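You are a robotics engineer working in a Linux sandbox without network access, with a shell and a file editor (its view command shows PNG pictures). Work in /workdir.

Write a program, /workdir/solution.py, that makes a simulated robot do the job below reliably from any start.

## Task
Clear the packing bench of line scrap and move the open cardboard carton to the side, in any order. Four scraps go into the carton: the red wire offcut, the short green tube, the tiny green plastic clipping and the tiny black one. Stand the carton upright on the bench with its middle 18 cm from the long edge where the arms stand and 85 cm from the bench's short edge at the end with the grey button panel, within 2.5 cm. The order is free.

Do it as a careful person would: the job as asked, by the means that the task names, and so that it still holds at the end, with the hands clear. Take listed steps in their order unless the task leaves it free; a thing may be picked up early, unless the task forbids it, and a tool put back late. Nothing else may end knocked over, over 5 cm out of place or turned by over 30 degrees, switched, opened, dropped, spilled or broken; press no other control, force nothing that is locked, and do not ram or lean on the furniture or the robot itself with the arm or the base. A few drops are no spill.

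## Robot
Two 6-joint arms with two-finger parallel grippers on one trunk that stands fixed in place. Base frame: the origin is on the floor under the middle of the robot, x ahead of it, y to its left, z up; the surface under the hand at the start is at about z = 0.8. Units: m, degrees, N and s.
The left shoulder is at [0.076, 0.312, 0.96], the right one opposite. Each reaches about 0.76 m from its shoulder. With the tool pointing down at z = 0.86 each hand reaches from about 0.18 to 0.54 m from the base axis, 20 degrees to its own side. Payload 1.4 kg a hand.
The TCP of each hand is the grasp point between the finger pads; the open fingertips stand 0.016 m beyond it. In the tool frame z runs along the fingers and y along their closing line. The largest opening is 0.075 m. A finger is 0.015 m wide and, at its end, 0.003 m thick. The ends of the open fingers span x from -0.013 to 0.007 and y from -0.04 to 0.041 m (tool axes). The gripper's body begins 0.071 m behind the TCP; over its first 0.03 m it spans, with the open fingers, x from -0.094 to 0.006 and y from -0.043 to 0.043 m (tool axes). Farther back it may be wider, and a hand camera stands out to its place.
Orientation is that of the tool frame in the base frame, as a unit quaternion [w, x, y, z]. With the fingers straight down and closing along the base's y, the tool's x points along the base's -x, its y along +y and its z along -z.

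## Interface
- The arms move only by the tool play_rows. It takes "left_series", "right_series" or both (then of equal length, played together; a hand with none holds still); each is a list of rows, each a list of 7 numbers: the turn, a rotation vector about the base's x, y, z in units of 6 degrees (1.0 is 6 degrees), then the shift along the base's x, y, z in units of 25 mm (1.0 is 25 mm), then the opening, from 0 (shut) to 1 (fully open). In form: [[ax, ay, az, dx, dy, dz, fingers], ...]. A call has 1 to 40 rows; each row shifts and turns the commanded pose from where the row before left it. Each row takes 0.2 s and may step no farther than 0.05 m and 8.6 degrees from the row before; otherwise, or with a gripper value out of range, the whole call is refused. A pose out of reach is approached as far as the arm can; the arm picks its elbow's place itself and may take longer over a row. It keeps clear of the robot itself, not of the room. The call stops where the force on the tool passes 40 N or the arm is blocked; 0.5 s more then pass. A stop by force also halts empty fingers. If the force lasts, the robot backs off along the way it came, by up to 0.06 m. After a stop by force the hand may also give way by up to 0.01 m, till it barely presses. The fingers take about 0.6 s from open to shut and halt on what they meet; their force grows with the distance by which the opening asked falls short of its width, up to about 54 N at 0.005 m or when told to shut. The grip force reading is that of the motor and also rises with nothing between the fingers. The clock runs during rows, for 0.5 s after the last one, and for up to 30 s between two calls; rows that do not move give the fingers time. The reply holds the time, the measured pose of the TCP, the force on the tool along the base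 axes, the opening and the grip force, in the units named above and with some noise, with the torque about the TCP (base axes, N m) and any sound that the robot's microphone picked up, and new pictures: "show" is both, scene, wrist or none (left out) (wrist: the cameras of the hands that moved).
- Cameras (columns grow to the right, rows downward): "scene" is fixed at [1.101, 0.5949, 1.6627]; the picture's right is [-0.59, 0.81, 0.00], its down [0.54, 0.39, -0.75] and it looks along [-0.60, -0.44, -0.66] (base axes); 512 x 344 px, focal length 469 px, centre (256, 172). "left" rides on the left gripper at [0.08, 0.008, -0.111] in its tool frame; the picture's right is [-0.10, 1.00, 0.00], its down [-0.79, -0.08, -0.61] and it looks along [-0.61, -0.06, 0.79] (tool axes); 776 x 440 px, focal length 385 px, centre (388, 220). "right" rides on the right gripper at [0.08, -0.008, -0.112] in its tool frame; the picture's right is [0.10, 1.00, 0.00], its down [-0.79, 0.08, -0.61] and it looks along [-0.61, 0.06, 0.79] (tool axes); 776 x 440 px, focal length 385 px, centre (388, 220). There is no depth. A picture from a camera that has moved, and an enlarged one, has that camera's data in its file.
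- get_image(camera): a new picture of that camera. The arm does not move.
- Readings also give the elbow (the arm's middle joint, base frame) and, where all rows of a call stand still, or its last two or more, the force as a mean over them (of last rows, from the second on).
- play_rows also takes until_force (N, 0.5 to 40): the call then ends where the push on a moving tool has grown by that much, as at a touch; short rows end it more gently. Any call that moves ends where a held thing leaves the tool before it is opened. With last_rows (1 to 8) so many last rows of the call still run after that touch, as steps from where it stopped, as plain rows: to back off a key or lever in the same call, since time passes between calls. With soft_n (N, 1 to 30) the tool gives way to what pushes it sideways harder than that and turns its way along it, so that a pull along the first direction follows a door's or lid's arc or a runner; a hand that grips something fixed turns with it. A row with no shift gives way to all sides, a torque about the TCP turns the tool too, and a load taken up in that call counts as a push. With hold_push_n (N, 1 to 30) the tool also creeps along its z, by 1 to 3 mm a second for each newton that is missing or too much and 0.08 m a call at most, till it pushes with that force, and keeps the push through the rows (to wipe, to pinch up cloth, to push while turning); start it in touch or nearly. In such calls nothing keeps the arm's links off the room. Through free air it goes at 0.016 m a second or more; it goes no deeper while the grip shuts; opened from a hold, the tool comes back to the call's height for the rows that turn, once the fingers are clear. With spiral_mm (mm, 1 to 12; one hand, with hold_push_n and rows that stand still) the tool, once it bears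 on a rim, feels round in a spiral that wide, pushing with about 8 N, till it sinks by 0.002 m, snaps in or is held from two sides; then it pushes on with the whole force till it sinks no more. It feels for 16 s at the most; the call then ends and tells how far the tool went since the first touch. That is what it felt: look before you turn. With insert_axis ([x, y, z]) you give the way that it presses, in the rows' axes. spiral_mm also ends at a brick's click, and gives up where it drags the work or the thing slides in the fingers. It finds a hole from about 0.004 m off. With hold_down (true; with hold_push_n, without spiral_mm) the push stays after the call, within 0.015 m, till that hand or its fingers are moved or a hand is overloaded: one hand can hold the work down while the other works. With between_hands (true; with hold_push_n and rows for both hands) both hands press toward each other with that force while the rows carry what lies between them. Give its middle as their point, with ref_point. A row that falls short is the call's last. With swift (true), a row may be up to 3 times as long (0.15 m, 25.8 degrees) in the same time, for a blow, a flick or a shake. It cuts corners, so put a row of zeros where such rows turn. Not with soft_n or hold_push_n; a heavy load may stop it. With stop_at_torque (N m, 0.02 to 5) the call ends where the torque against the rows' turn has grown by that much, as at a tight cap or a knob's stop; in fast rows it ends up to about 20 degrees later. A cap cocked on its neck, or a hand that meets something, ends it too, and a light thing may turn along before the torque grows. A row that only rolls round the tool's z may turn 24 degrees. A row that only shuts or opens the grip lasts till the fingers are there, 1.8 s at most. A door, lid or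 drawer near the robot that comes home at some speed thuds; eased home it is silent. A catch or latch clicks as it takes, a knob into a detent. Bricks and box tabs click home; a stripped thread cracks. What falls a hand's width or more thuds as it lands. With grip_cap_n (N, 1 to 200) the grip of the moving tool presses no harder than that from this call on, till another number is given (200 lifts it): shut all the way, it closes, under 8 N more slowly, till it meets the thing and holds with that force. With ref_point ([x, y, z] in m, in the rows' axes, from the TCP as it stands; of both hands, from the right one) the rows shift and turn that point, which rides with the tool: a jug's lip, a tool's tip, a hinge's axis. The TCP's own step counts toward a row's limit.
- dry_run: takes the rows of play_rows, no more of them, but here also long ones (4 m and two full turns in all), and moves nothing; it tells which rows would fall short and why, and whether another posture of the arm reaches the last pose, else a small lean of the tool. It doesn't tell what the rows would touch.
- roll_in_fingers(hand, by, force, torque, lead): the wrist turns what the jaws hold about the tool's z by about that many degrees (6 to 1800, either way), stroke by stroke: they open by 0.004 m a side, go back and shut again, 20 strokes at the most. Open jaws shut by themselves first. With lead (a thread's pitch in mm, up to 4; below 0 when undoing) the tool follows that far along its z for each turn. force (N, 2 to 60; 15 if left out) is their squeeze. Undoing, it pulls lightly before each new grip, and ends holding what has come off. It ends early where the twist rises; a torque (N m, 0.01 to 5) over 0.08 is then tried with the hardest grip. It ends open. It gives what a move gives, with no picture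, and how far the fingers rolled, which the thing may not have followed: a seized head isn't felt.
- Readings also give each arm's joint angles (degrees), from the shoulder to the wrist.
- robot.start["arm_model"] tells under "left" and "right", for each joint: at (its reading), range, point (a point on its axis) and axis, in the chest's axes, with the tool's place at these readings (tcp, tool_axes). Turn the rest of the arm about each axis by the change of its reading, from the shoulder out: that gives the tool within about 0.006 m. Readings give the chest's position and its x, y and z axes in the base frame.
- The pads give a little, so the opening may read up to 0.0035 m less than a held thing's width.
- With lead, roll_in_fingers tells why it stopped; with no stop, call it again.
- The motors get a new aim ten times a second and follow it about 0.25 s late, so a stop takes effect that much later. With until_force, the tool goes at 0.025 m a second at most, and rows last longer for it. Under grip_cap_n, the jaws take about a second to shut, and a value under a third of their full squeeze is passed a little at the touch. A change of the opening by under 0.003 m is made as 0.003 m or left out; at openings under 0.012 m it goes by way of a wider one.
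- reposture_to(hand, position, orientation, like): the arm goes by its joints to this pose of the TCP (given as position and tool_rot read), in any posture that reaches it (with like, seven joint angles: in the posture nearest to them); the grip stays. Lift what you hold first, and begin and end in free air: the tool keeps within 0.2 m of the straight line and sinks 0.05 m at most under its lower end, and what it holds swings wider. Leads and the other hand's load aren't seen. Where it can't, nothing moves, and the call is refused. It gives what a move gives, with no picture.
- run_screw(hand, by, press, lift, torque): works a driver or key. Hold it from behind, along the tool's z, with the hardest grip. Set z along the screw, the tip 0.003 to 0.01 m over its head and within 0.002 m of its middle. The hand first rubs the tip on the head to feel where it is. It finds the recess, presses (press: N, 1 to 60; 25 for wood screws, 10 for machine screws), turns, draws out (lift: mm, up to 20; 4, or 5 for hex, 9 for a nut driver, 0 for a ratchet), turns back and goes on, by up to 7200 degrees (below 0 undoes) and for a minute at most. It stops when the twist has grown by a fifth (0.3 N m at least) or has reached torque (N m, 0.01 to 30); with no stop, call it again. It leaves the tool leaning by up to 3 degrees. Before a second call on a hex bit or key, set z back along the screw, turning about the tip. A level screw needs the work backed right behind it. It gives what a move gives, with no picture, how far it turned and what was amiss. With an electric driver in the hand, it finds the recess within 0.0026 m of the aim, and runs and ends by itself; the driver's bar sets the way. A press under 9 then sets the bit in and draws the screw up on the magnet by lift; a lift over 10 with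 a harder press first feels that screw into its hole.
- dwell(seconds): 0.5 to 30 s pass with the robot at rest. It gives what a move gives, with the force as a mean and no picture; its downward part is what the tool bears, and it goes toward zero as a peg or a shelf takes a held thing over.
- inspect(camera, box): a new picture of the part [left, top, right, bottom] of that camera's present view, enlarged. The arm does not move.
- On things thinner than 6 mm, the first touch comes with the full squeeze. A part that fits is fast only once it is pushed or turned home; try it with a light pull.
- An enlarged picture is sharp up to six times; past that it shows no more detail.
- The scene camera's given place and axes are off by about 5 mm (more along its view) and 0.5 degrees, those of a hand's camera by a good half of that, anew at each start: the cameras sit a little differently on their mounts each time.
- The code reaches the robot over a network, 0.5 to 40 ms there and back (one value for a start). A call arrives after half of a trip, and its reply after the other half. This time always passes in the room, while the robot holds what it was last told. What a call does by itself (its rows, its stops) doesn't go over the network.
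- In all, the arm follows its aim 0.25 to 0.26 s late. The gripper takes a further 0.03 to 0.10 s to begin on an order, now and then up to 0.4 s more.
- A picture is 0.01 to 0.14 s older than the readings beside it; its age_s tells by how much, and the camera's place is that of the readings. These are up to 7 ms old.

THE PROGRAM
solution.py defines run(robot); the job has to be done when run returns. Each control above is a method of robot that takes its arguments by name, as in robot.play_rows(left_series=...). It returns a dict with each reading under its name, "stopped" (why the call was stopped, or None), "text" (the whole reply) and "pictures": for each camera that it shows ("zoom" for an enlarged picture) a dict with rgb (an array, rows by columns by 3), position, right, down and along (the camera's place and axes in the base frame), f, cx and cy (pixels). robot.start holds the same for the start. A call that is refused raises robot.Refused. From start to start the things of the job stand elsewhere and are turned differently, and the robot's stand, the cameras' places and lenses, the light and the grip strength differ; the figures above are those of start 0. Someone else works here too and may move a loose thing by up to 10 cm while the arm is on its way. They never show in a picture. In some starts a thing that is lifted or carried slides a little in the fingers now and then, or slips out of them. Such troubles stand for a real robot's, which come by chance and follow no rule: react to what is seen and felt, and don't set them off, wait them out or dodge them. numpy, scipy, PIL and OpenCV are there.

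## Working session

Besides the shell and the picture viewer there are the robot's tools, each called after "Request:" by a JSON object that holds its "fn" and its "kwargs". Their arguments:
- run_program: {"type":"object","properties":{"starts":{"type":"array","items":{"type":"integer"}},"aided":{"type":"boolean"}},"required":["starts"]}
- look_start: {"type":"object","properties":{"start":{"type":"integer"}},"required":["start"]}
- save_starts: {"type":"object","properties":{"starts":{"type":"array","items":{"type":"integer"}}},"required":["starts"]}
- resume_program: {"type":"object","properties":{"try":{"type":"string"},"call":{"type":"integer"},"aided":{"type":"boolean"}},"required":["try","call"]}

Start 0 reads:
clock: 0.0
left_position: [0.3256, 0.5381, 0.8877]
left_tool_rot: [0.001, -0.002, 1.0, 0.007]
left_contact_force: [-0.3, -0.1, 0.4]
left_moment: [0.01, 0.01, -0.01]
left_gripper_width: 0.075
left_finger_force: 0.0
left_joint angles: [-37.4, 28.1, 0.0, 90.5, 60.8, 90.5, -37.2]
left_elbow: [0.175, 0.388, 1.193]
right_position: [0.3971, -0.3029, 0.8844]
right_tool_rot: [0.001, 0.001, 1.0, -0.003]
right_contact_force: [-0.2, -0.4, -0.4]
right_moment: [-0.03, 0.0, -0.03]
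right_gripper_width: 0.075
right_finger_force: 0.1
right_joint angles: [-0.3, 26.7, 0.0, 93.3, 59.9, 90.3, -0.2]
right_elbow: [0.199, -0.301, 1.1962]
chest position: [0.0001, -0.0, 0.9599]
chest axes: [[1.0, 0.0, 0.0], [0.0, 1.0, 0.0], [0.0, 0.0, 1.0]]
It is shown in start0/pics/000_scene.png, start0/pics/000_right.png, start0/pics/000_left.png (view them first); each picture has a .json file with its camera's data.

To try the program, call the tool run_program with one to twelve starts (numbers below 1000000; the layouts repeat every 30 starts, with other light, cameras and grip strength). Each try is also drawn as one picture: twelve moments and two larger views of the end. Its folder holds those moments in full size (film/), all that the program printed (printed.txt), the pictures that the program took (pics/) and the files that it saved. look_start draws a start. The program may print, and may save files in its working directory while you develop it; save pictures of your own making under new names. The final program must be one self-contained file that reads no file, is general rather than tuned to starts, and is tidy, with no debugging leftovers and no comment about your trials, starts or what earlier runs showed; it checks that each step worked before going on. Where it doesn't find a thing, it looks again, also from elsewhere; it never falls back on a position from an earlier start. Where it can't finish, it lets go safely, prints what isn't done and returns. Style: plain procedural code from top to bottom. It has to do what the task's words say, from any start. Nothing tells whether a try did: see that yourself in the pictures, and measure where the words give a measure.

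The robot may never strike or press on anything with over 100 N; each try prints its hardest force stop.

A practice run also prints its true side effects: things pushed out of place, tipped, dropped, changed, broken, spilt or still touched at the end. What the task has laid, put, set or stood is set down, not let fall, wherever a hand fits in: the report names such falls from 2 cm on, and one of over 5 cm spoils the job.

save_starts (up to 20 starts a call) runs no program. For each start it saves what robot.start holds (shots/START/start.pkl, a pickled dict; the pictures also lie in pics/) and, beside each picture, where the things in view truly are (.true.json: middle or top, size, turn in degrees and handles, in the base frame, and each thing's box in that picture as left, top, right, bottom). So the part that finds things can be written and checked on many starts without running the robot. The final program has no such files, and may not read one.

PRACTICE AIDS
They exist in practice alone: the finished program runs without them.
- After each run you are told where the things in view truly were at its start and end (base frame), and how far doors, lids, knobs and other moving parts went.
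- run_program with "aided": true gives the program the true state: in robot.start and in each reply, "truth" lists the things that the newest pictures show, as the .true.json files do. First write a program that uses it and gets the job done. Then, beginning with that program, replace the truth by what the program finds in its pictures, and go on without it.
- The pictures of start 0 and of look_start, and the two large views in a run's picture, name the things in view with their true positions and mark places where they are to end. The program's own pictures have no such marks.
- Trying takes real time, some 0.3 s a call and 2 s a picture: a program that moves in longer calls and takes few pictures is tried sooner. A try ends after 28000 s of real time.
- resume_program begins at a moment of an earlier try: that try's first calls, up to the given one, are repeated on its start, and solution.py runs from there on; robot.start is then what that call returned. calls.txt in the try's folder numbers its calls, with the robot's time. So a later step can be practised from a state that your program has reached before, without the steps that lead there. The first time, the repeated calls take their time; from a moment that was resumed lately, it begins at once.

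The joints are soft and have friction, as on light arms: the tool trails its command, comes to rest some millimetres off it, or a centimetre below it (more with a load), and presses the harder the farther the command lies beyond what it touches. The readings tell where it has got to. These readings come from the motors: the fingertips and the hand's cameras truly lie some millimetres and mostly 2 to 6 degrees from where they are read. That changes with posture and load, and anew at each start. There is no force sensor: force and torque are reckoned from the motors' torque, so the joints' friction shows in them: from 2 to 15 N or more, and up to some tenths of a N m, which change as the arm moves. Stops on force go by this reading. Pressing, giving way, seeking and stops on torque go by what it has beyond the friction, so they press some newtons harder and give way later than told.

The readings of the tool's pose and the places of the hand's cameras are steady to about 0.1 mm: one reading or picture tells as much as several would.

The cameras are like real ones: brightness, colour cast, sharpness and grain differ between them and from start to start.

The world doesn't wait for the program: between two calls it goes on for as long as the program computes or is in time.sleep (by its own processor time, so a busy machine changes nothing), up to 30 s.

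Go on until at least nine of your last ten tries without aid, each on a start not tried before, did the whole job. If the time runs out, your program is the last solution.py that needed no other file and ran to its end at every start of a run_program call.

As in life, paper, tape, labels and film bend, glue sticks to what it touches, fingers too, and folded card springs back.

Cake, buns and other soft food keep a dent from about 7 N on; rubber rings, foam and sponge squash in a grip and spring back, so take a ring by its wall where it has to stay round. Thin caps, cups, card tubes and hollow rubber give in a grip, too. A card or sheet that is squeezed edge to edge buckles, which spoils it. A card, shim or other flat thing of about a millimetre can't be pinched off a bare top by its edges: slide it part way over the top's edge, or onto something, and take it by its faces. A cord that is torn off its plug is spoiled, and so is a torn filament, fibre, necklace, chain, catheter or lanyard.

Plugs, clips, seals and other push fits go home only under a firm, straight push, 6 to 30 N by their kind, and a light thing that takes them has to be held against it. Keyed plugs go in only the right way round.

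```bash
cd /workdir; ls -laR . | head -50; cat start0/pics/*.json; nproc; python3 -V; pip list 2>/dev/null
```

```text
.:
total 16
drwxr-xr-x  4 agent agent 4096 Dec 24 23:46 .
drwxr-xr-x 22 root  root  4096 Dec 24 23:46 ..
drwxr-xr-x  2 agent agent 4096 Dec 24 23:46 pics
drwxr-xr-x  3 agent agent 4096 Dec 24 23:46 start0

./pics:
total 8
drwxr-xr-x 2 agent agent 4096 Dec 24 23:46 .
drwxr-xr-x 4 agent agent 4096 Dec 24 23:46 ..

./start0:
total 12
drwxr-xr-x 3 agent agent 4096 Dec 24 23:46 .
drwxr-xr-x 4 agent agent 4096 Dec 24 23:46 ..
drwxr-xr-x 2 agent agent 4096 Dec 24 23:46 pics

./start0/pics:
total 984
drwxr-xr-x 2 agent agent   4096 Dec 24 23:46 .
drwxr-xr-x 3 agent agent   4096 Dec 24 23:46 ..
-rw-r--r-- 1 agent agent    198 Jan  1  1970 000_left.json
-rw-r--r-- 1 agent agent 329565 Jan  1  1970 000_left.png
-rw-r--r-- 1 agent agent    197 Jan  1  1970 000_right.json
-rw-r--r-- 1 agent agent 396526 Jan  1  1970 000_right.png
-rw-r--r-- 1 agent agent    195 Jan  1  1970 000_scene.json
-rw-r--r-- 1 agent agent 257632 Jan  1  1970 000_scene.png
{"position": [0.2458, 0.5452, 0.9985], "right": [0.095, 0.9954, 0.0124], "down": [0.7857, -0.0827, 0.6131], "along": [0.6113, -0.0485, -0.7899], "f": 384.6, "cx": 388.0, "cy": 220.0, "age_s": 0.035}{"position": [0.3167, -0.3101, 0.9957], "right": [-0.0963, 0.9954, -0.0064], "down": [0.7859, 0.0801, 0.6131], "along": [0.6107, 0.054, -0.79], "f": 384.6, "cx": 388.0, "cy": 220.0, "age_s": 0.015}{"position": [1.101, 0.5949, 1.6627], "right": [-0.5904, 0.8071, 0.0], "down": [0.5356, 0.3919, -0.748], "along": [-0.6037, -0.4417, -0.6637], "f": 468.7, "cx": 256.0, "cy": 172.0, "age_s": 0.03}2
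Python 3.13.15
```

View /workdir/start0/pics/000_scene.png

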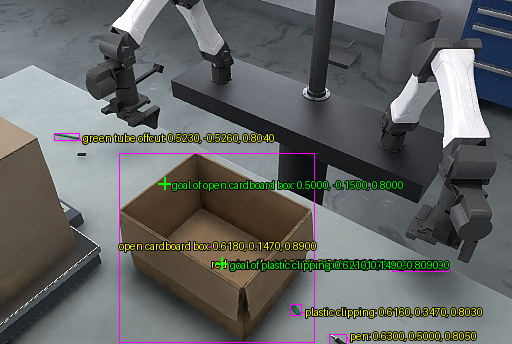

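View /workdir/start0/pics/000_left.png

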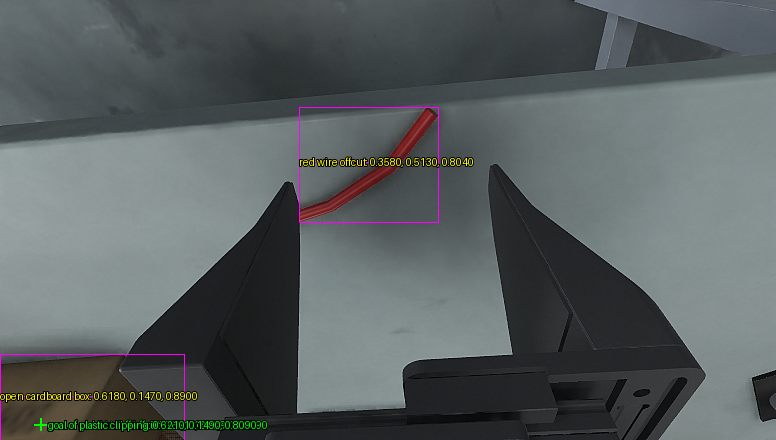

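View /workdir/start0/pics/000_right.png

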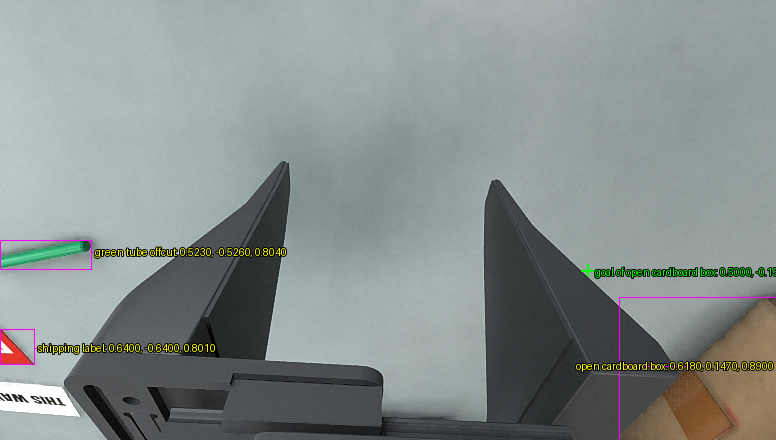

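Request:
{"fn": "save_starts", "kwargs": {"starts": [0,1,2,3,4,5,6,7,8,9,10,11,12,13,14,15,16,17,18,19]}}

```text
shots/0: start.pkl, pics/000_scene.true.json, pics/000_right.true.json, pics/000_left.true.json
shots/1: start.pkl, pics/000_scene.true.json, pics/000_right.true.json, pics/000_left.true.json
shots/2: start.pkl, pics/000_scene.true.json, pics/000_right.true.json, pics/000_left.true.json
shots/3: start.pkl, pics/000_scene.true.json, pics/000_right.true.json, pics/000_left.true.json
shots/4: start.pkl, pics/000_scene.true.json, pics/000_right.true.json, pics/000_left.true.json
shots/5: start.pkl, pics/000_scene.true.json, pics/000_right.true.json, pics/000_left.true.json
shots/6: start.pkl, pics/000_scene.true.json, pics/000_right.true.json, pics/000_left.true.json
shots/7: start.pkl, pics/000_scene.true.json, pics/000_right.true.json, pics/000_left.true.json
shots/8: start.pkl, pics/000_scene.true.json, pics/000_right.true.json, pics/000_left.true.json
shots/9: start.pkl, pics/000_scene.true.json, pics/000_right.true.json, pics/000_left.true.json
shots/10: start.pkl, pics/000_scene.true.json, pics/000_right.true.json, pics/000_left.true.json
shots/11: start.pkl, pics/000_scene.true.json, pics/000_right.true.json, pics/000_left.true.json
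shots/12: start.pkl, pics/000_scene.true.json, pics/000_right.true.json, pics/000_left.true.json
shots/13: start.pkl, pics/000_scene.true.json, pics/000_right.true.json, pics/000_left.true.json
shots/14: start.pkl, pics/000_scene.true.json, pics/000_right.true.json, pics/000_left.true.json
shots/15: start.pkl, pics/000_scene.true.json, pics/000_right.true.json, pics/000_left.true.json
shots/16: start.pkl, pics/000_scene.true.json, pics/000_right.true.json, pics/000_left.true.json
shots/17: start.pkl, pics/000_scene.true.json, pics/000_right.true.json, pics/000_left.true.json
shots/18: start.pkl, pics/000_scene.true.json, pics/000_right.true.json, pics/000_left.true.json
shots/19: start.pkl, pics/000_scene.true.json, pics/000_right.true.json, pics/000_left.true.json
```

Request:
{"fn": "look_start", "kwargs": {"start": 1}}

```text
clock: 0.0
left_position: [0.3493, 0.5119, 0.8878]
left_tool_rot: [0.003, 0.0, 1.0, 0.007]
left_contact_force: [0.9, -0.2, 0.5]
left_moment: [0.01, 0.01, -0.01]
left_gripper_width: 0.0749
left_finger_force: 0.0
left_joint angles: [-32.2, 28.9, 0.0, 89.2, 61.2, 90.5, -32.2]
left_elbow: [0.1851, 0.3789, 1.1911]
right_position: [0.3979, -0.2972, 0.884]
right_tool_rot: [0.002, -0.005, 1.0, 0.004]
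right_contact_force: [-0.7, -0.2, 0.2]
right_moment: [-0.02, -0.02, -0.04]
right_gripper_width: 0.0749
right_finger_force: 0.2
right_joint angles: [0.3, 26.8, 0.0, 93.3, 59.7, 89.6, -0.3]
right_elbow: [0.1989, -0.2989, 1.1961]
chest position: [0.0, 0.0001, 0.9599]
chest axes: [[1.0, 0.0, 0.0], [0.0, 1.0, 0.0], [0.0, 0.0, 1.0]]
pictures: runs/002_start1/pics/000_scene.png, runs/002_start1/pics/000_right.png, runs/002_start1/pics/000_left.png
```

```bash
cd /workdir; ls shots/0 shots/0/pics; cat shots/0/pics/*.true.json; python3 -c "
import pickle
s=pickle.load(open('shots/0/start.pkl','rb'))
for k,v in s.items():
    if k=='pictures':
        for c,p in v.items(): print(c,{a:(b if a!='rgb' else b.shape) for a,b in p.items()})
    else: print(k,repr(v))
"; python3 -c "
import numpy, scipy, cv2, PIL; print(numpy.__version__, scipy.__version__, cv2.__version__, PIL.__version__)
import matplotlib"
```

```text
shots/0:
pics
start.pkl

shots/0/pics:
000_left.json
000_left.png
000_left.true.json
000_right.json
000_right.png
000_right.true.json
000_scene.json
000_scene.png
000_scene.true.json
{"time_s": 0.0, "things": [{"name": "red wire offcut", "centre": [0.358, 0.513, 0.804], "size": [0.123, 0.03, 0.011], "yaw": 116.0, "tilt": 0, "foot_top_z": [0.799, 0.809], "box": [299, 107, 438, 222]}, {"name": "open cardboard box", "centre": [0.618, 0.147, 0.89], "size": [0.348, 0.267, 0.18], "yaw": -90.0, "tilt": 0, "foot_top_z": [0.8, 0.98], "box": [0, 354, 184, 440]}, {"name": "plastic clipping", "centre": [0.616, 0.347, 0.803], "size": [0.025, 0.01, 0.006], "yaw": 68.0, "tilt": 0, "foot_top_z": [0.8, 0.806]}, {"name": "packing bench", "top": [0.73, 0.025, 0.8], "size": [2.01, 0.78], "yaw": -90.0}, {"name": "green tube offcut", "centre": [0.523, -0.526, 0.804], "size": [0.08, 0.008, 0.008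], "yaw": 110.0, "tilt": 0, "foot_top_z": [0.8, 0.808]}, {"name": "pen", "centre": [0.63, 0.5, 0.805], "size": [0.142, 0.012, 0.01], "yaw": -96.0, "tilt": 0, "foot_top_z": [0.8, 0.81]}, {"name": "shipping label", "centre": [0.64, -0.64, 0.801], "size": [0.1, 0.06, 0.001], "yaw": -85.0, "tilt": 0, "foot_top_z": [0.801, 0.801]}]}{"time_s": 0.0, "things": [{"name": "red wire offcut", "centre": [0.358, 0.513, 0.804], "size": [0.123, 0.03, 0.011], "yaw": 116.0, "tilt": 0, "foot_top_z": [0.799, 0.809]}, {"name": "open cardboard box", "centre": [0.618, 0.147, 0.89], "size": [0.348, 0.267, 0.18], "yaw": -90.0, "tilt": 0, "foot_top_z": [0.8, 0.98], "box": [619, 297, 776, 440]}, {"name": "plastic clipping", "centre": [0.616, 0.347, 0.803], "size": [0.025, 0.01, 0.006], "yaw": 68.0, "tilt": 0, "foot_top_z": [0.8, 0.806]}, {"name": "packing bench", "top": [0.73, 0.025, 0.8], "size": [2.01, 0.78], "yaw": -90.0}, {"name": "green tube offcut", "centre": [0.523, -0.526, 0.804], "size": [0.08, 0.008, 0.008], "yaw": 110.0, "tilt": 0, "foot_top_z": [0.8, 0.808], "box": [0, 240, 91, 269]}, {"name": "pen", "centre": [0.63, 0.5, 0.805], "size": [0.142, 0.012, 0.01], "yaw": -96.0, "tilt": 0, "foot_top_z": [0.8, 0.81]}, {"name": "shipping label", "centre": [0.64, -0.64, 0.801], "size": [0.1, 0.06, 0.001], "yaw": -85.0, "tilt": 0, "foot_top_z": [0.801, 0.801], "box": [0, 329, 34, 364]}]}{"time_s": 0.0, "things": [{"name": "red wire offcut", "centre": [0.358, 0.513, 0.804], "size": [0.123, 0.03, 0.011], "yaw": 116.0, "tilt": 0, "foot_top_z": [0.799, 0.809], "box": [392, 261, 448, 271]}, {"name": "open cardboard box", "centre": [0.618, 0.147, 0.89], "size": [0.348, 0.267, 0.18], "yaw": -90.0, "tilt": 0, "foot_top_z": [0.8, 0.98], "box": [119, 153, 314, 342]}, {"name": "plastic clipping", "centre":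 [0.616, 0.347, 0.803], "size": [0.025, 0.01, 0.006], "yaw": 68.0, "tilt": 0, "foot_top_z": [0.8, 0.806], "box": [290, 304, 301, 315]}, {"name": "packing bench", "top": [0.73, 0.025, 0.8], "size": [2.01, 0.78], "yaw": -90.0}, {"name": "green tube offcut", "centre": [0.523, -0.526, 0.804], "size": [0.08, 0.008, 0.008], "yaw": 110.0, "tilt": 0, "foot_top_z": [0.8, 0.808], "box": [54, 133, 79, 140]}, {"name": "pen", "centre": [0.63, 0.5, 0.805], "size": [0.142, 0.012, 0.01], "yaw": -96.0, "tilt": 0, "foot_top_z": [0.8, 0.81], "box": [329, 334, 346, 344]}, {"name": "shipping label", "centre": [0.64, -0.64, 0.801], "size": [0.1, 0.06, 0.001], "yaw": -85.0, "tilt": 0, "foot_top_z": [0.801, 0.801]}]}stopped None
text 'clock: 0.0\nleft_position: [0.3256, 0.5381, 0.8877]\nleft_tool_rot: [0.001, -0.002, 1.0, 0.007]\nleft_contact_force: [-0.3, -0.1, 0.4]\nleft_moment: [0.01, 0.01, -0.01]\nleft_gripper_width: 0.075\nleft_finger_force: 0.0\nleft_joint angles: [-37.4, 28.1, 0.0, 90.5, 60.8, 90.5, -37.2]\nleft_elbow: [0.175, 0.388, 1.193]\nright_position: [0.3971, -0.3029, 0.8844]\nright_tool_rot: [0.001, 0.001, 1.0, -0.003]\nright_contact_force: [-0.2, -0.4, -0.4]\nright_moment: [-0.03, 0.0, -0.03]\nright_gripper_width: 0.075\nright_finger_force: 0.1\nright_joint angles: [-0.3, 26.7, 0.0, 93.3, 59.9, 90.3, -0.2]\nright_elbow: [0.199, -0.301, 1.1962]\nchest position: [0.0001, -0.0, 0.9599]\nchest axes: [[1.0, 0.0, 0.0], [0.0, 1.0, 0.0], [0.0, 0.0, 1.0]]'
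clock 0.0
left_position [0.3256, 0.5381, 0.8877]
left_tool_rot [0.001, -0.002, 1.0, 0.007]
left_contact_force [-0.3, -0.1, 0.4]
left_moment [0.01, 0.01, -0.01]
left_gripper_width 0.075
left_finger_force 0.0
left_joint angles [-37.4, 28.1, 0.0, 90.5, 60.8, 90.5, -37.2]
left_elbow [0.175, 0.388, 1.193]
right_position [0.3971, -0.3029, 0.8844]
right_tool_rot [0.001, 0.001, 1.0, -0.003]
right_contact_force [-0.2, -0.4, -0.4]
right_moment [-0.03, 0.0, -0.03]
right_gripper_width 0.075
right_finger_force 0.1
right_joint angles [-0.3, 26.7, 0.0, 93.3, 59.9, 90.3, -0.2]
right_elbow [0.199, -0.301, 1.1962]
chest position [0.0001, -0.0, 0.9599]
chest axes [[1.0, 0.0, 0.0], [0.0, 1.0, 0.0], [0.0, 0.0, 1.0]]
scene {'position': array([1.101 , 0.5949, 1.6627]), 'right': array([-0.5904,  0.8071,  0.    ]), 'down': array([ 0.5356,  0.3919, -0.748 ]), 'along': array([-0.6037, -0.4417, -0.6637]), 'f': 468.7, 'cx': 256.0, 'cy': 172.0, 'age_s': 0.03, 'rgb': (344, 512, 3)}
right {'position': array([ 0.3167, -0.3101,  0.9957]), 'right': array([-0.0963,  0.9954, -0.0064]), 'down': array([0.7859, 0.0801, 0.6131]), 'along': array([ 0.6107,  0.054 , -0.79  ]), 'f': 384.6, 'cx': 388.0, 'cy': 220.0, 'age_s': 0.015, 'rgb': (440, 776, 3)}
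left {'position': array([0.2458, 0.5452, 0.9985]), 'right': array([0.095 , 0.9954, 0.0124]), 'down': array([ 0.7857, -0.0827,  0.6131]), 'along': array([ 0.6113, -0.0485, -0.7899]), 'f': 384.6, 'cx': 388.0, 'cy': 220.0, 'age_s': 0.035, 'rgb': (440, 776, 3)}
arm_model {'left': {'at': [-37.36, 28.11, 0.0, 90.53, 60.8, 90.52, -37.2], 'range': [[-148.0, 173.0], [-88.0, 118.0], [0.0, 0.0], [2.0, 175.0], [-88.0, 88.0], [2.0, 178.0], [-118.0, 118.0]], 'point': [[0.06, 0.3, -0.0409], [0.0759, 0.3121, 0.0], [0.0759, 0.3121, 0.0], [0.1748, 0.3876, 0.2329], [0.3686, 0.5355, 0.1681], [0.4005, 0.5599, 0.0945], [0.3692, 0.5364, 0.0588]], 'axis': [[0.0, 0.0, -1.0], [-0.6068, 0.7949, 0.0], [0.0, 0.0, 0.0], [-0.6068, 0.7949, 0.0], [-0.6068, 0.7949, 0.0], [0.7949, 0.6067, 0.0097], [-0.0022, -0.0131, 0.9999]], 'slides': [False, False, False, False, False, False, False], 'tcp': [0.3255, 0.538, -0.0723], 'tool_axes': [[-1.0, -0.0027, -0.0022], [-0.0027, 0.9999, 0.0131], [0.0022, 0.0131, -0.9999]]}, 'right': {'at': [-0.31, 26.73, 0.0, 93.33, 59.86, 90.32, -0.23], 'range': [[-148.0, 173.0], [-88.0, 118.0], [0.0, 0.0], [2.0, 175.0], [-88.0, 88.0], [2.0, 178.0], [-118.0, 118.0]], 'point': [[0.06, -0.3, -0.0409], [0.08, -0.3001, 0.0], [0.08, -0.3001, 0.0], [0.1988, -0.3007, 0.2358], [0.4408, -0.302, 0.165], [0.4804, -0.3023, 0.091], [0.441, -0.3022, 0.0557]], 'axis': [[0.0, 0.0, 1.0], [0.0054, 1.0, 0.0], [0.0, 0.0, 0.0], [0.0054, 1.0, 0.0], [0.0054, 1.0, 0.0], [-1.0, 0.0054, -0.0013], [0.0013, -0.0056, -1.0]], 'slides': [False, False, False, False, False, False, False], 'tcp': [0.3972, -0.3029, -0.0754], 'tool_axes': [[-1.0, 0.0013, -0.0013], [0.0013, 1.0, -0.0056], [0.0013, -0.0056, -1.0]]}}
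2.3.5 1.16.1 4.12.0 12.3.0Traceback (most recent call last):
  File "<string>", line 3, in <module>
    import matplotlib
ModuleNotFoundError: No module named 'matplotlib'
```

Request:
{"fn": "save_starts", "kwargs": {"starts": [20,21,22,23,24,25,26,27,28,29,30,31,32,33,34,35,36,37,38,39]}}

```text
shots/20: start.pkl, pics/000_scene.true.json, pics/000_right.true.json, pics/000_left.true.json
shots/21: start.pkl, pics/000_scene.true.json, pics/000_right.true.json, pics/000_left.true.json
shots/22: start.pkl, pics/000_scene.true.json, pics/000_right.true.json, pics/000_left.true.json
shots/23: start.pkl, pics/000_scene.true.json, pics/000_right.true.json, pics/000_left.true.json
shots/24: start.pkl, pics/000_scene.true.json, pics/000_right.true.json, pics/000_left.true.json
shots/25: start.pkl, pics/000_scene.true.json, pics/000_right.true.json, pics/000_left.true.json
shots/26: start.pkl, pics/000_scene.true.json, pics/000_right.true.json, pics/000_left.true.json
shots/27: start.pkl, pics/000_scene.true.json, pics/000_right.true.json, pics/000_left.true.json
shots/28: start.pkl, pics/000_scene.true.json, pics/000_right.true.json, pics/000_left.true.json
shots/29: start.pkl, pics/000_scene.true.json, pics/000_right.true.json, pics/000_left.true.json
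shots/30: start.pkl, pics/000_scene.true.json, pics/000_right.true.json, pics/000_left.true.json
shots/31: start.pkl, pics/000_scene.true.json, pics/000_right.true.json, pics/000_left.true.json
shots/32: start.pkl, pics/000_scene.true.json, pics/000_right.true.json, pics/000_left.true.json
shots/33: start.pkl, pics/000_scene.true.json, pics/000_right.true.json, pics/000_left.true.json
shots/34: start.pkl, pics/000_scene.true.json, pics/000_right.true.json, pics/000_left.true.json
shots/35: start.pkl, pics/000_scene.true.json, pics/000_right.true.json, pics/000_left.true.json
shots/36: start.pkl, pics/000_scene.true.json, pics/000_right.true.json, pics/000_left.true.json
shots/37: start.pkl, pics/000_scene.true.json, pics/000_right.true.json, pics/000_left.true.json
shots/38: start.pkl, pics/000_scene.true.json, pics/000_right.true.json, pics/000_left.true.json
shots/39: start.pkl, pics/000_scene.true.json, pics/000_right.true.json, pics/000_left.true.json
```

```bash
cd /workdir; mkdir -p dev view; cat > dev/summ.py <<'E'
import json,pickle,numpy as np
from PIL import Image
for s in range(40):
    t=json.load(open(f'shots/{s}/pics/000_scene.true.json'))['things']
    st=pickle.load(open(f'shots/{s}/start.pkl','rb'))
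    print('==',s, st['pictures']['scene']['position'], st['pictures']['scene']['f'], st['left_position'], st['right_position'])
    for x in t:
        print('   ',x['name'][:16].ljust(16),x.get('centre',x.get('top')),x['size'],x['yaw'],x.get('box',''))
for g in range(4):
    im=Image.new('RGB',(512*3,344*4))
    for i in range(12):
        s=g*12+i
        if s>=40: break
        st=pickle.load(open(f'shots/{s}/start.pkl','rb'))
        im.paste(Image.fromarray(st['pictures']['scene']['rgb']),((i%3)*512,(i//3)*344))
    im.save(f'view/scene{g}.png')
E
python3 dev/summ.py
```

```text
== 0 [1.101  0.5949 1.6627] 468.7 [0.3256, 0.5381, 0.8877] [0.3971, -0.3029, 0.8844]
    red wire offcut  [0.358, 0.513, 0.804] [0.123, 0.03, 0.011] 116.0 [392, 261, 448, 271]
    open cardboard b [0.618, 0.147, 0.89] [0.348, 0.267, 0.18] -90.0 [119, 153, 314, 342]
    plastic clipping [0.616, 0.347, 0.803] [0.025, 0.01, 0.006] 68.0 [290, 304, 301, 315]
    packing bench    [0.73, 0.025, 0.8] [2.01, 0.78] -90.0 
    green tube offcu [0.523, -0.526, 0.804] [0.08, 0.008, 0.008] 110.0 [54, 133, 79, 140]
    pen              [0.63, 0.5, 0.805] [0.142, 0.012, 0.01] -96.0 [329, 334, 346, 344]
    shipping label   [0.64, -0.64, 0.801] [0.1, 0.06, 0.001] -85.0 
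== 1 [ 1.0178 -0.7239  1.5755] 347.6 [0.3493, 0.5119, 0.8878] [0.3979, -0.2972, 0.884]
    red wire offcut  [0.432, 0.553, 0.804] [0.123, 0.03, 0.011] 93.0 [374, 129, 387, 141]
    open cardboard b [0.447, 0.048, 0.89] [0.348, 0.267, 0.18] -90.0 [251, 116, 372, 225]
    packing bench    [0.73, 0.025, 0.8] [2.01, 0.78] -90.0 
    green tube offcu [0.433, -0.55, 0.804] [0.08, 0.008, 0.008] 102.0 [138, 269, 164, 292]
    plastic clipping [0.523, -0.544, 0.803] [0.025, 0.01, 0.006] 91.0 [167, 297, 177, 306]
    pen              [0.63, 0.5, 0.805] [0.142, 0.012, 0.01] -96.0 [413, 153, 430, 163]
    marker pen       [0.7, 0.48, 0.809] [0.135, 0.02, 0.018] -82.0 [430, 158, 443, 172]
    packing tape rol [0.66, 0.7, 0.824] [0.112, 0.112, 0.048] -90.0 [434, 128, 468, 152]
    shipping label   [0.64, -0.64, 0.801] [0.1, 0.06, 0.001] -85.0 
== 2 [1.2282 0.0392 1.836 ] 382.5 [0.397, 0.2995, 0.8855] [0.3977, -0.3028, 0.8845]
    red wire offcut  [0.579, 0.513, 0.804] [0.123, 0.03, 0.011] 86.0 [400, 260, 441, 267]
    open cardboard b [0.55, 0.038, 0.89] [0.348, 0.267, 0.18] -90.0 [203, 180, 328, 284]
    plastic clipping [0.588, 0.376, 0.803] [0.025, 0.01, 0.006] -106.0 
    packing bench    [0.83, 0.025, 0.8] [2.01, 0.78] -90.0 
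    green tube offcu [0.624, -0.506, 0.804] [0.08, 0.008, 0.008] 63.0 [78, 251, 98, 265]
    plastic clipping [0.567, -0.544, 0.803] [0.025, 0.01, 0.006] 100.0 
    pen              [0.73, 0.5, 0.805] [0.142, 0.012, 0.01] -96.0 [403, 306, 457, 316]
    marker pen       [0.8, 0.48, 0.809] [0.135, 0.02, 0.018] -82.0 [404, 330, 456, 341]
== 3 [ 1.079  -0.151   1.9073] 459.2 [0.3571, 0.5005, 0.8894] [0.3982, -0.3005, 0.8856]
    red wire offcut  [0.534, 0.415, 0.804] [0.123, 0.03, 0.011] -107.0 [399, 210, 445, 217]
    open cardboard b [0.574, 0.02, 0.89] [0.348, 0.267, 0.18] -90.0 [210, 168, 371, 306]
    plastic clipping [0.558, 0.298, 0.803] [0.025, 0.01, 0.006] -48.0 [381, 224, 388, 233]
    packing bench    [0.73, -0.025, 0.8] [2.01, 0.78] -90.0 
    green tube offcu [0.365, -0.553, 0.804] [0.08, 0.008, 0.008] 60.0 [50, 213, 77, 224]
    plastic clipping [0.485, -0.459, 0.803] [0.025, 0.01, 0.006] 143.0 [94, 248, 102, 257]
    pen              [0.63, 0.45, 0.805] [0.142, 0.012, 0.01] -96.0 [423, 238, 476, 246]
    packing tape rol [0.66, 0.65, 0.824] [0.112, 0.112, 0.048] -90.0 [502, 217, 512, 252]
    marker pen       [0.7, 0.43, 0.809] [0.135, 0.02, 0.018] -82.0 [429, 257, 479, 279]
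== 4 [0.4409 0.7191 1.8207] 352.3 [0.2881, 0.5717, 0.8864] [0.3982, -0.3, 0.8836]
    red wire offcut  [0.397, 0.414, 0.804] [0.123, 0.03, 0.011] -29.0 [262, 272, 301, 294]
    open cardboard b [0.611, 0.209, 0.89] [0.348, 0.267, 0.18] -90.0 [156, 137, 263, 263]
    plastic clipping [0.524, 0.488, 0.803] [0.025, 0.01, 0.006] -38.0 [230, 301, 238, 309]
    packing bench    [0.73, 0.075, 0.8] [2.01, 0.78] -90.0 
    green tube offcu [0.38, -0.309, 0.804] [0.08, 0.008, 0.008] -16.0 [283, 97, 303, 104]
    pen              [0.63, 0.55, 0.805] [0.142, 0.012, 0.01] -96.0 [185, 299, 199, 344]
    shipping label   [0.64, -0.59, 0.801] [0.1, 0.06, 0.001] -85.0 [229, 45, 243, 60]
    packing tape rol [0.66, 0.75, 0.824] [0.112, 0.112, 0.048] -90.0 
    marker pen       [0.7, 0.53, 0.809] [0.135, 0.02, 0.018] -82.0 [161, 289, 173, 343]
    shipping label   [0.73, -0.58, 0.801] [0.1, 0.06, 0.001] -94.0 [207, 45, 225, 60]
== 5 [0.9481 0.7745 1.9596] 472.6 [0.3984, 0.2993, 0.8863] [0.3992, -0.3008, 0.8852]
    red wire offcut  [0.38, 0.352, 0.804] [0.123, 0.03, 0.011] -22.0 [303, 268, 343, 284]
    open cardboard b [0.567, -0.053, 0.89] [0.348, 0.267, 0.18] -90.0 [117, 134, 251, 273]
    plastic clipping [0.533, 0.263, 0.803] [0.025, 0.01, 0.006] 157.0 [255, 280, 265, 286]
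    packing bench    [0.73, -0.025, 0.8] [2.01, 0.78] -90.0 
    green tube offcu [0.561, -0.478, 0.804] [0.08, 0.008, 0.008] 103.0 [116, 137, 132, 148]
    plastic clipping [0.535, -0.558, 0.803] [0.025, 0.01, 0.006] 37.0 
    pen              [0.63, 0.45, 0.805] [0.142, 0.012, 0.01] -96.0 
    packing tape rol [0.66, 0.65, 0.824] [0.112, 0.112, 0.048] -90.0 
== 6 [1.3021 0.6722 1.8756] 472.6 [0.3035, 0.5636, 0.8872] [0.3978, -0.3031, 0.8845]
    red wire offcut  [0.456, 0.474, 0.804] [0.123, 0.03, 0.011] -90.0 [342, 247, 384, 266]
    open cardboard b [0.511, 0.151, 0.89] [0.348, 0.267, 0.18] -90.0 [183, 138, 326, 271]
    plastic clipping [0.583, 0.508, 0.803] [0.025, 0.01, 0.006] 166.0 [351, 290, 359, 298]
    packing bench    [0.73, 0.025, 0.8] [2.01, 0.78] -90.0 
    green tube offcu [0.354, -0.358, 0.804] [0.08, 0.008, 0.008] 175.0 
    plastic clipping [0.437, -0.444, 0.803] [0.025, 0.01, 0.006] -29.0 
    pen              [0.63, 0.5, 0.805] [0.142, 0.012, 0.01] -96.0 [321, 291, 360, 317]
    packing tape rol [0.66, 0.7, 0.824] [0.112, 0.112, 0.048] -90.0 [412, 323, 444, 343]
    marker pen       [0.7, 0.48, 0.809] [0.135, 0.02, 0.018] -82.0 [298, 308, 350, 335]
    shipping label   [0.64, -0.64, 0.801] [0.1, 0.06, 0.001] -85.0 
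== 7 [1.0265 0.575  1.6634] 406.9 [0.3061, 0.3026, 0.8853] [0.3979, -0.3, 0.8842]
    red wire offcut  [0.407, 0.509, 0.804] [0.123, 0.03, 0.011] 4.0 [374, 243, 390, 284]
    open cardboard b [0.578, 0.194, 0.89] [0.348, 0.267, 0.18] -90.0 [144, 147, 321, 319]
    plastic clipping [0.575, 0.464, 0.803] [0.025, 0.01, 0.006] 174.0 [327, 300, 336, 311]
    packing bench    [0.73, 0.075, 0.8] [2.01, 0.78] -90.0 
    green tube offcu [0.369, -0.34, 0.804] [0.08, 0.008, 0.008] 142.0 [133, 123, 158, 130]
    plastic clipping [0.484, -0.408, 0.803] [0.025, 0.01, 0.006] -62.0 
    shipping label   [0.64, -0.59, 0.801] [0.1, 0.06, 0.001] -85.0 [21, 132, 47, 147]
    pen              [0.63, 0.55, 0.805] [0.142, 0.012, 0.01] -96.0 [327, 326, 354, 344]
    shipping label   [0.73, -0.58, 0.801] [0.1, 0.06, 0.001] -94.0 
== 8 [0.3175 1.0601 2.0037] 432.7 [0.3782, 0.4088, 0.8858] [0.3989, -0.2997, 0.8844]
    red wire offcut  [0.353, 0.532, 0.804] [0.123, 0.03, 0.011] -50.0 [236, 274, 266, 304]
    open cardboard b [0.518, 0.145, 0.89] [0.348, 0.267, 0.18] -90.0 [157, 115, 246, 221]
    plastic clipping [0.532, 0.382, 0.803] [0.025, 0.01, 0.006] -141.0 
    green tube offcu [0.384, -0.36, 0.804] [0.08, 0.008, 0.008] -45.0 
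    plastic clipping [0.58, -0.317, 0.803] [0.025, 0.01, 0.006] 39.0 
    pen              [0.58, 0.55, 0.805] [0.142, 0.012, 0.01] -96.0 [166, 270, 179, 316]
    marker pen       [0.65, 0.53, 0.809] [0.135, 0.02, 0.018] -82.0 [146, 263, 154, 308]
    shipping label   [0.59, -0.59, 0.801] [0.1, 0.06, 0.001] -85.0 [200, 49, 213, 63]
    shipping label   [0.68, -0.58, 0.801] [0.1, 0.06, 0.001] -94.0 [178, 50, 195, 64]
    packing tape rol [0.61, 0.75, 0.824] [0.112, 0.112, 0.048] -90.0 [136, 337, 165, 344]
    small cardboard  [0.82, 0.48, 0.845] [0.2, 0.14, 0.09] -93.0 [60, 225, 129, 303]
== 9 [0.7418 0.6893 1.762 ] 338.3 [0.3525, 0.5079, 0.8823] [0.3974, -0.3025, 0.8843]
    red wire offcut  [0.535, 0.487, 0.804] [0.123, 0.03, 0.011] 160.0 [253, 301, 296, 318]
    open cardboard b [0.472, -0.056, 0.89] [0.348, 0.267, 0.18] -90.0 [143, 97, 257, 217]
    plastic clipping [0.547, 0.377, 0.803] [0.025, 0.01, 0.006] 45.0 [247, 275, 252, 284]
    packing bench    [0.78, -0.025, 0.8] [2.01, 0.78] -90.0 
    green tube offcu [0.514, -0.504, 0.804] [0.08, 0.008, 0.008] 108.0 [138, 100, 152, 110]
    pen              [0.68, 0.45, 0.805] [0.142, 0.012, 0.01] -96.0 [211, 305, 230, 344]
    marker pen       [0.75, 0.43, 0.809] [0.135, 0.02, 0.018] -82.0 [177, 315, 202, 344]
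== 10 [1.0788 0.1059 1.8791] 395.5 [0.3778, 0.4086, 0.8846] [0.3963, -0.2995, 0.8842]
    red wire offcut  [0.385, 0.524, 0.804] [0.123, 0.03, 0.011] 77.0 [402, 217, 443, 229]
    open cardboard b [0.51, 0.151, 0.89] [0.348, 0.267, 0.18] -90.0 [232, 172, 366, 289]
    plastic clipping [0.549, 0.407, 0.803] [0.025, 0.01, 0.006] 39.0 [382, 263, 390, 272]
    packing bench    [0.73, 0.025, 0.8] [2.01, 0.78] -90.0 
    green tube offcu [0.476, -0.466, 0.804] [0.08, 0.008, 0.008] 165.0 [96, 198, 113, 219]
    pen              [0.63, 0.5, 0.805] [0.142, 0.012, 0.01] -96.0 [397, 294, 450, 308]
    marker pen       [0.7, 0.48, 0.809] [0.135, 0.02, 0.018] -82.0 [392, 320, 446, 329]
    packing tape rol [0.66, 0.7, 0.824] [0.112, 0.112, 0.048] -90.0 [479, 295, 512, 343]
    shipping label   [0.64, -0.64, 0.801] [0.1, 0.06, 0.001] -85.0 [8, 238, 48, 258]
== 11 [ 1.1404 -0.1369  1.7664] 458.6 [0.3776, 0.4084, 0.8871] [0.3976, -0.3, 0.8857]
    red wire offcut  [0.404, 0.457, 0.804] [0.123, 0.03, 0.011] -115.0 [421, 217, 469, 229]
    open cardboard b [0.452, 0.114, 0.89] [0.348, 0.267, 0.18] -90.0 [250, 164, 417, 296]
    plastic clipping [0.509, 0.408, 0.803] [0.025, 0.01, 0.006] 52.0 [438, 253, 449, 260]
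    packing bench    [0.73, 0.025, 0.8] [2.01, 0.78] -90.0 
    green tube offcu [0.464, -0.542, 0.804] [0.08, 0.008, 0.008] -161.0 [55, 266, 63, 293]
    plastic clipping [0.544, -0.386, 0.803] [0.025, 0.01, 0.006] 22.0 [118, 297, 125, 307]
    pen              [0.63, 0.5, 0.805] [0.142, 0.012, 0.01] -96.0 [472, 292, 512, 298]
    marker pen       [0.7, 0.48, 0.809] [0.135, 0.02, 0.018] -82.0 [481, 318, 512, 334]
    packing tape rol [0.66, 0.7, 0.824] [0.112, 0.112, 0.048] -90.0 
    shipping label   [0.64, -0.64, 0.801] [0.1, 0.06, 0.001] -85.0 
== 12 [1.052  0.0776 1.8307] 469.3 [0.3964, 0.299, 0.8874] [0.3952, -0.2982, 0.8839]
    red wire offcut  [0.504, 0.264, 0.804] [0.123, 0.03, 0.011] -115.0 [364, 259, 413, 288]
    open cardboard b [0.571, -0.016, 0.89] [0.348, 0.267, 0.18] -90.0 [175, 178, 351, 336]
    plastic clipping [0.502, 0.411, 0.803] [0.025, 0.01, 0.006] 37.0 [448, 280, 458, 290]
    packing bench    [0.73, -0.025, 0.8] [2.01, 0.78] -90.0 
    green tube offcu [0.511, -0.454, 0.804] [0.08, 0.008, 0.008] 110.0 [89, 211, 122, 217]
    plastic clipping [0.63, -0.436, 0.803] [0.025, 0.01, 0.006] -153.0 [89, 251, 94, 262]
    pen              [0.63, 0.45, 0.805] [0.142, 0.012, 0.01] -96.0 [440, 333, 480, 344]
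== 13 [1.1695 0.1256 1.5991] 464.2 [0.399, 0.3009, 0.8863] [0.3975, -0.3028, 0.8851]
    red wire offcut  [0.447, 0.349, 0.804] [0.123, 0.03, 0.011] -32.0 [419, 261, 444, 299]
    open cardboard b [0.519, -0.067, 0.89] [0.348, 0.267, 0.18] -90.0 [131, 170, 321, 333]
    plastic clipping [0.544, 0.209, 0.803] [0.025, 0.01, 0.006] 33.0 [357, 299, 367, 310]
    green tube offcu [0.458, -0.45, 0.804] [0.08, 0.008, 0.008] 52.0 [79, 219, 95, 239]
    plastic clipping [0.387, -0.436, 0.803] [0.025, 0.01, 0.006] 178.0 [102, 207, 110, 215]
== 14 [1.145  0.4973 1.6058] 408.3 [0.3988, 0.2995, 0.8849] [0.3937, -0.2989, 0.8843]
    red wire offcut  [0.403, 0.359, 0.804] [0.123, 0.03, 0.011] -2.0 [367, 242, 385, 276]
    open cardboard b [0.53, 0.019, 0.89] [0.348, 0.267, 0.18] -90.0 [156, 142, 316, 290]
    plastic clipping [0.487, 0.514, 0.803] [0.025, 0.01, 0.006] 179.0 [423, 307, 431, 318]
    packing bench    [0.73, 0.025, 0.8] [2.01, 0.78] -90.0 
    green tube offcu [0.406, -0.361, 0.804] [0.08, 0.008, 0.008] 11.0 [160, 156, 175, 170]
    plastic clipping [0.528, -0.544, 0.803] [0.025, 0.01, 0.006] -9.0 
    pen              [0.63, 0.5, 0.805] [0.142, 0.012, 0.01] -96.0 
    marker pen       [0.7, 0.48, 0.809] [0.135, 0.02, 0.018] -82.0 
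    shipping label   [0.64, -0.64, 0.801] [0.1, 0.06, 0.001] -85.0 
== 15 [1.272  0.0841 2.0573] 472.6 [0.3789, 0.4092, 0.8853] [0.3961, -0.2993, 0.8845]
    red wire offcut  [0.407, 0.41, 0.804] [0.123, 0.03, 0.011] 155.0 [380, 227, 394, 251]
    open cardboard b [0.504, 0.105, 0.89] [0.348, 0.267, 0.18] -90.0 [226, 182, 351, 293]
    plastic clipping [0.522, 0.393, 0.803] [0.025, 0.01, 0.006] -130.0 
    packing bench    [0.68, -0.025, 0.8] [2.01, 0.78] -90.0 
    green tube offcu [0.324, -0.473, 0.804] [0.08, 0.008, 0.008] -151.0 [121, 179, 128, 197]
    plastic clipping [0.418, -0.41, 0.803] [0.025, 0.01, 0.006] -96.0 
    pen              [0.58, 0.45, 0.805] [0.142, 0.012, 0.01] -96.0 [381, 282, 431, 293]
    marker pen       [0.65, 0.43, 0.809] [0.135, 0.02, 0.018] -82.0 [377, 305, 426, 312]
    packing tape rol [0.61, 0.65, 0.824] [0.112, 0.112, 0.048] -90.0 [458, 279, 503, 312]
    small cardboard  [0.82, 0.38, 0.845] [0.2, 0.14, 0.09] -93.0 [348, 323, 434, 344]
== 16 [0.9797 0.378  1.8719] 394.7 [0.3257, 0.5384, 0.8871] [0.3986, -0.3027, 0.8847]
    red wire offcut  [0.594, 0.44, 0.804] [0.123, 0.03, 0.011] -103.0 [341, 292, 381, 324]
    open cardboard b [0.478, 0.047, 0.89] [0.348, 0.267, 0.18] -90.0 [191, 122, 333, 260]
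    plastic clipping [0.469, 0.371, 0.803] [0.025, 0.01, 0.006] -32.0 [354, 253, 363, 260]
    packing bench    [0.78, 0.075, 0.8] [2.01, 0.78] -90.0 
    green tube offcu [0.59, -0.412, 0.804] [0.08, 0.008, 0.008] 127.0 [117, 159, 142, 162]
    pen              [0.68, 0.55, 0.805] [0.142, 0.012, 0.01] -96.0 
    shipping label   [0.69, -0.59, 0.801] [0.1, 0.06, 0.001] -85.0 [53, 145, 88, 169]
== 17 [0.4557 1.1001 1.9796] 421.5 [0.3463, 0.5139, 0.8929] [0.397, -0.3025, 0.8842]
    red wire offcut  [0.452, 0.538, 0.804] [0.123, 0.03, 0.011] 144.0 [216, 286, 254, 305]
    open cardboard b [0.481, 0.004, 0.89] [0.348, 0.267, 0.18] -90.0 [177, 100, 256, 200]
    packing bench    [0.68, 0.025, 0.8] [2.01, 0.78] -90.0 
    pen              [0.58, 0.5, 0.805] [0.142, 0.012, 0.01] -96.0 [186, 267, 193, 312]
    marker pen       [0.65, 0.48, 0.809] [0.135, 0.02, 0.018] -82.0 [161, 263, 172, 307]
    packing tape rol [0.61, 0.7, 0.824] [0.112, 0.112, 0.048] -90.0 [160, 332, 198, 344]
    shipping label   [0.59, -0.64, 0.801] [0.1, 0.06, 0.001] -85.0 [180, 62, 195, 75]
    shipping label   [0.68, -0.63, 0.801] [0.1, 0.06, 0.001] -94.0 [161, 65, 176, 77]
== 18 [ 0.6044 -0.6002  1.8613] 330.5 [0.3261, 0.5379, 0.8879] [0.3976, -0.2974, 0.8842]
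    red wire offcut  [0.392, 0.536, 0.804] [0.123, 0.03, 0.011] 174.0 [326, 70, 353, 81]
    open cardboard b [0.438, 0.066, 0.89] [0.348, 0.267, 0.18] -90.0 [253, 87, 361, 204]
    packing bench    [0.73, 0.075, 0.8] [2.01, 0.78] -90.0 
    green tube offcu [0.436, -0.442, 0.804] [0.08, 0.008, 0.008] -5.0 [222, 270, 244, 287]
    plastic clipping [0.498, -0.493, 0.803] [0.025, 0.01, 0.006] 2.0 [238, 301, 246, 308]
    pen              [0.63, 0.55, 0.805] [0.142, 0.012, 0.01] -96.0 [386, 82, 400, 103]Traceback (most recent call last):
  File "/workdir/dev/summ.py", line 8, in <module>
    print('   ',x['name'][:16].ljust(16),x.get('centre',x.get('top')),x['size'],x['yaw'],x.get('box',''))
                                                                      ~^^^^^^^^
KeyError: 'size'
```

View /workdir/view/scene0.png

```text
The path /workdir/view/scene0.png does not exist. Please provide a valid path.
```

```bash
cd /workdir; cat > dev/summ.py <<'E'
import json,pickle,numpy as np
from PIL import Image
seen={}
for s in range(40):
    t=json.load(open(f'shots/{s}/pics/000_scene.true.json'))['things']
    st=pickle.load(open(f'shots/{s}/start.pkl','rb'))
    if s>=18 and s<32:
      print('==',s, st['pictures']['scene']['position'], st['pictures']['scene']['f'], st['left_position'][:2], end=' | ')
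      for x in t:
        if x['name'][:3] in ('red','ope','pla','gre') or 'bench' in x['name']:
          print(x['name'][:3],x.get('centre',x.get('top'))[:2],x.get('yaw'),end='; ')
      print()
    for x in t:
        seen.setdefault(x['name'],x)
for k,v in seen.items(): print(v)
for g in range(4):
    im=Image.new('RGB',(512*3,344*4))
    for i in range(12):
        s=g*12+i
        if s>=40: break
        st=pickle.load(open(f'shots/{s}/start.pkl','rb'))
        im.paste(Image.fromarray(st['pictures']['scene']['rgb']),((i%3)*512,(i//3)*344))
    im.save(f'view/scene{g}.png')
E
python3 dev/summ.py
```

```text
== 18 [ 0.6044 -0.6002  1.8613] 330.5 [0.3261, 0.5379] | red [0.392, 0.536] 174.0; ope [0.438, 0.066] -90.0; pac [0.73, 0.075] -90.0; gre [0.436, -0.442] -5.0; pla [0.498, -0.493] 2.0; 
== 19 [ 0.0072 -0.4812  1.9112] 451.5 [0.3521, 0.507] | red [0.445, 0.459] -136.0; ope [0.419, 0.021] -90.0; pla [0.462, 0.318] 77.0; pac [0.73, 0.025] -90.0; gre [0.421, -0.5] 91.0; pla [0.615, -0.5] -122.0; 
== 20 [ 1.038  -0.2804  1.8766] 444.4 [0.2414, 0.601] | red [0.425, 0.588] 56.0; ope [0.496, 0.032] -90.0; pla [0.556, 0.438] -173.0; pac [0.73, 0.075] -90.0; gre [0.476, -0.506] 104.0; pla [0.379, -0.409] -35.0; 
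== 21 [ 0.9706 -0.2434  1.8144] 365.6 [0.2781, 0.5792] | red [0.346, 0.548] 9.0; ope [0.403, 0.207] -90.0; pla [0.48, 0.549] -47.0; pac [0.68, 0.075] -90.0; gre [0.437, -0.42] 33.0; pla [0.575, -0.319] -144.0; 
== 22 [0.9977 0.6961 1.5566] 373.5 [0.281, 0.5786] | red [0.342, 0.532] 155.0; ope [0.469, 0.238] -90.0; pla [0.502, 0.535] -91.0; pac [0.68, 0.075] -90.0; gre [0.417, -0.404] -167.0; 
== 23 [1.204  0.2444 1.7724] 406.1 [0.3346, 0.5282] | red [0.543, 0.509] -76.0; ope [0.521, 0.059] -90.0; pla [0.417, 0.375] -118.0; pac [0.73, 0.025] -90.0; gre [0.505, -0.408] -96.0; pla [0.526, -0.528] -76.0; 
== 24 [1.1264 0.1751 1.7791] 390.4 [0.3783, 0.4087] | red [0.425, 0.472] -53.0; ope [0.459, 0.08] -90.0; pla [0.677, 0.386] -174.0; pac [0.73, 0.025] -90.0; gre [0.539, -0.447] -169.0; pla [0.471, -0.462] -32.0; 
== 25 [ 1.3    -0.158   2.0716] 472.6 [0.4848, 0.1976] | red [0.375, 0.52] 29.0; ope [0.499, 0.186] -90.0; pac [0.73, 0.125] -90.0; gre [0.49, -0.364] -96.0; pla [0.566, -0.436] -64.0; 
== 26 [0.6559 1.1249 1.8421] 472.6 [0.3959, 0.2995] | red [0.437, 0.475] -141.0; ope [0.519, 0.008] -90.0; pla [0.506, 0.308] -92.0; pac [0.68, 0.025] -90.0; gre [0.51, -0.476] 46.0; pla [0.362, -0.38] -113.0; 
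== 27 [ 1.0958 -0.2509  1.7948] 383.1 [0.332, 0.5321] | red [0.357, 0.5] -123.0; ope [0.447, 0.138] -93.0; pla [0.666, 0.36] -148.0; pac [0.73, 0.025] -90.0; gre [0.478, -0.491] 117.0; pla [0.628, -0.462] -174.0; 
== 28 [ 1.126  -0.4469  1.6096] 397.9 [0.3556, 0.5029] | red [0.485, 0.293] 158.0; ope [0.464, 0.003] -90.0; gre [0.398, -0.434] 87.0; pla [0.509, -0.458] -44.0; 
== 29 [0.9789 0.8749 1.3633] 357.4 [0.3156, 0.5526] | red [0.502, 0.533] -46.0; ope [0.483, 0.131] -90.0; pla [0.499, 0.352] -178.0; pac [0.73, 0.075] -90.0; gre [0.354, -0.445] -150.0; 
== 30 [1.2054 0.1356 1.7967] 427.3 [0.3062, 0.3023] | red [0.358, 0.513] 116.0; ope [0.618, 0.147] -90.0; pac [0.73, 0.025] -90.0; gre [0.523, -0.526] 110.0; pla [0.551, -0.42] -52.0; 
== 31 [1.2082 0.1882 1.7659] 376.7 [0.3491, 0.5117] | red [0.432, 0.553] 93.0; ope [0.447, 0.048] -90.0; pac [0.73, 0.025] -90.0; gre [0.433, -0.55] 102.0; pla [0.523, -0.544] 91.0; 
{'name': 'red wire offcut', 'centre': [0.358, 0.513, 0.804], 'size': [0.123, 0.03, 0.011], 'yaw': 116.0, 'tilt': 0, 'foot_top_z': [0.799, 0.809], 'box': [392, 261, 448, 271]}
{'name': 'open cardboard box', 'centre': [0.618, 0.147, 0.89], 'size': [0.348, 0.267, 0.18], 'yaw': -90.0, 'tilt': 0, 'foot_top_z': [0.8, 0.98], 'box': [119, 153, 314, 342]}
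{'name': 'plastic clipping', 'centre': [0.616, 0.347, 0.803], 'size': [0.025, 0.01, 0.006], 'yaw': 68.0, 'tilt': 0, 'foot_top_z': [0.8, 0.806], 'box': [290, 304, 301, 315]}
{'name': 'packing bench', 'top': [0.73, 0.025, 0.8], 'size': [2.01, 0.78], 'yaw': -90.0}
{'name': 'green tube offcut', 'centre': [0.523, -0.526, 0.804], 'size': [0.08, 0.008, 0.008], 'yaw': 110.0, 'tilt': 0, 'foot_top_z': [0.8, 0.808], 'box': [54, 133, 79, 140]}
{'name': 'pen', 'centre': [0.63, 0.5, 0.805], 'size': [0.142, 0.012, 0.01], 'yaw': -96.0, 'tilt': 0, 'foot_top_z': [0.8, 0.81], 'box': [329, 334, 346, 344]}
{'name': 'shipping label', 'centre': [0.64, -0.64, 0.801], 'size': [0.1, 0.06, 0.001], 'yaw': -85.0, 'tilt': 0, 'foot_top_z': [0.801, 0.801]}
{'name': 'marker pen', 'centre': [0.7, 0.48, 0.809], 'size': [0.135, 0.02, 0.018], 'yaw': -82.0, 'tilt': 0, 'foot_top_z': [0.8, 0.818], 'box': [430, 158, 443, 172]}
{'name': 'packing tape roll', 'centre': [0.66, 0.7, 0.824], 'size': [0.112, 0.112, 0.048], 'yaw': -90.0, 'tilt': 0, 'foot_top_z': [0.8, 0.848], 'box': [434, 128, 468, 152]}
{'name': 'small cardboard box', 'centre': [0.82, 0.48, 0.845], 'size': [0.2, 0.14, 0.09], 'yaw': -93.0, 'tilt': 0, 'foot_top_z': [0.8, 0.89], 'box': [60, 225, 129, 303]}
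{'name': 'tare key', 'centre': [0.745, -0.325, 0.85], 'handles': [[0.745, -0.325, 0.851]], 'moves': 'slides', 'axis': [0.0, 0.0, -1.0], 'now': -0.0, 'shut_open': [0.0, 0.002], 'box': [341, 289, 347, 296]}
```

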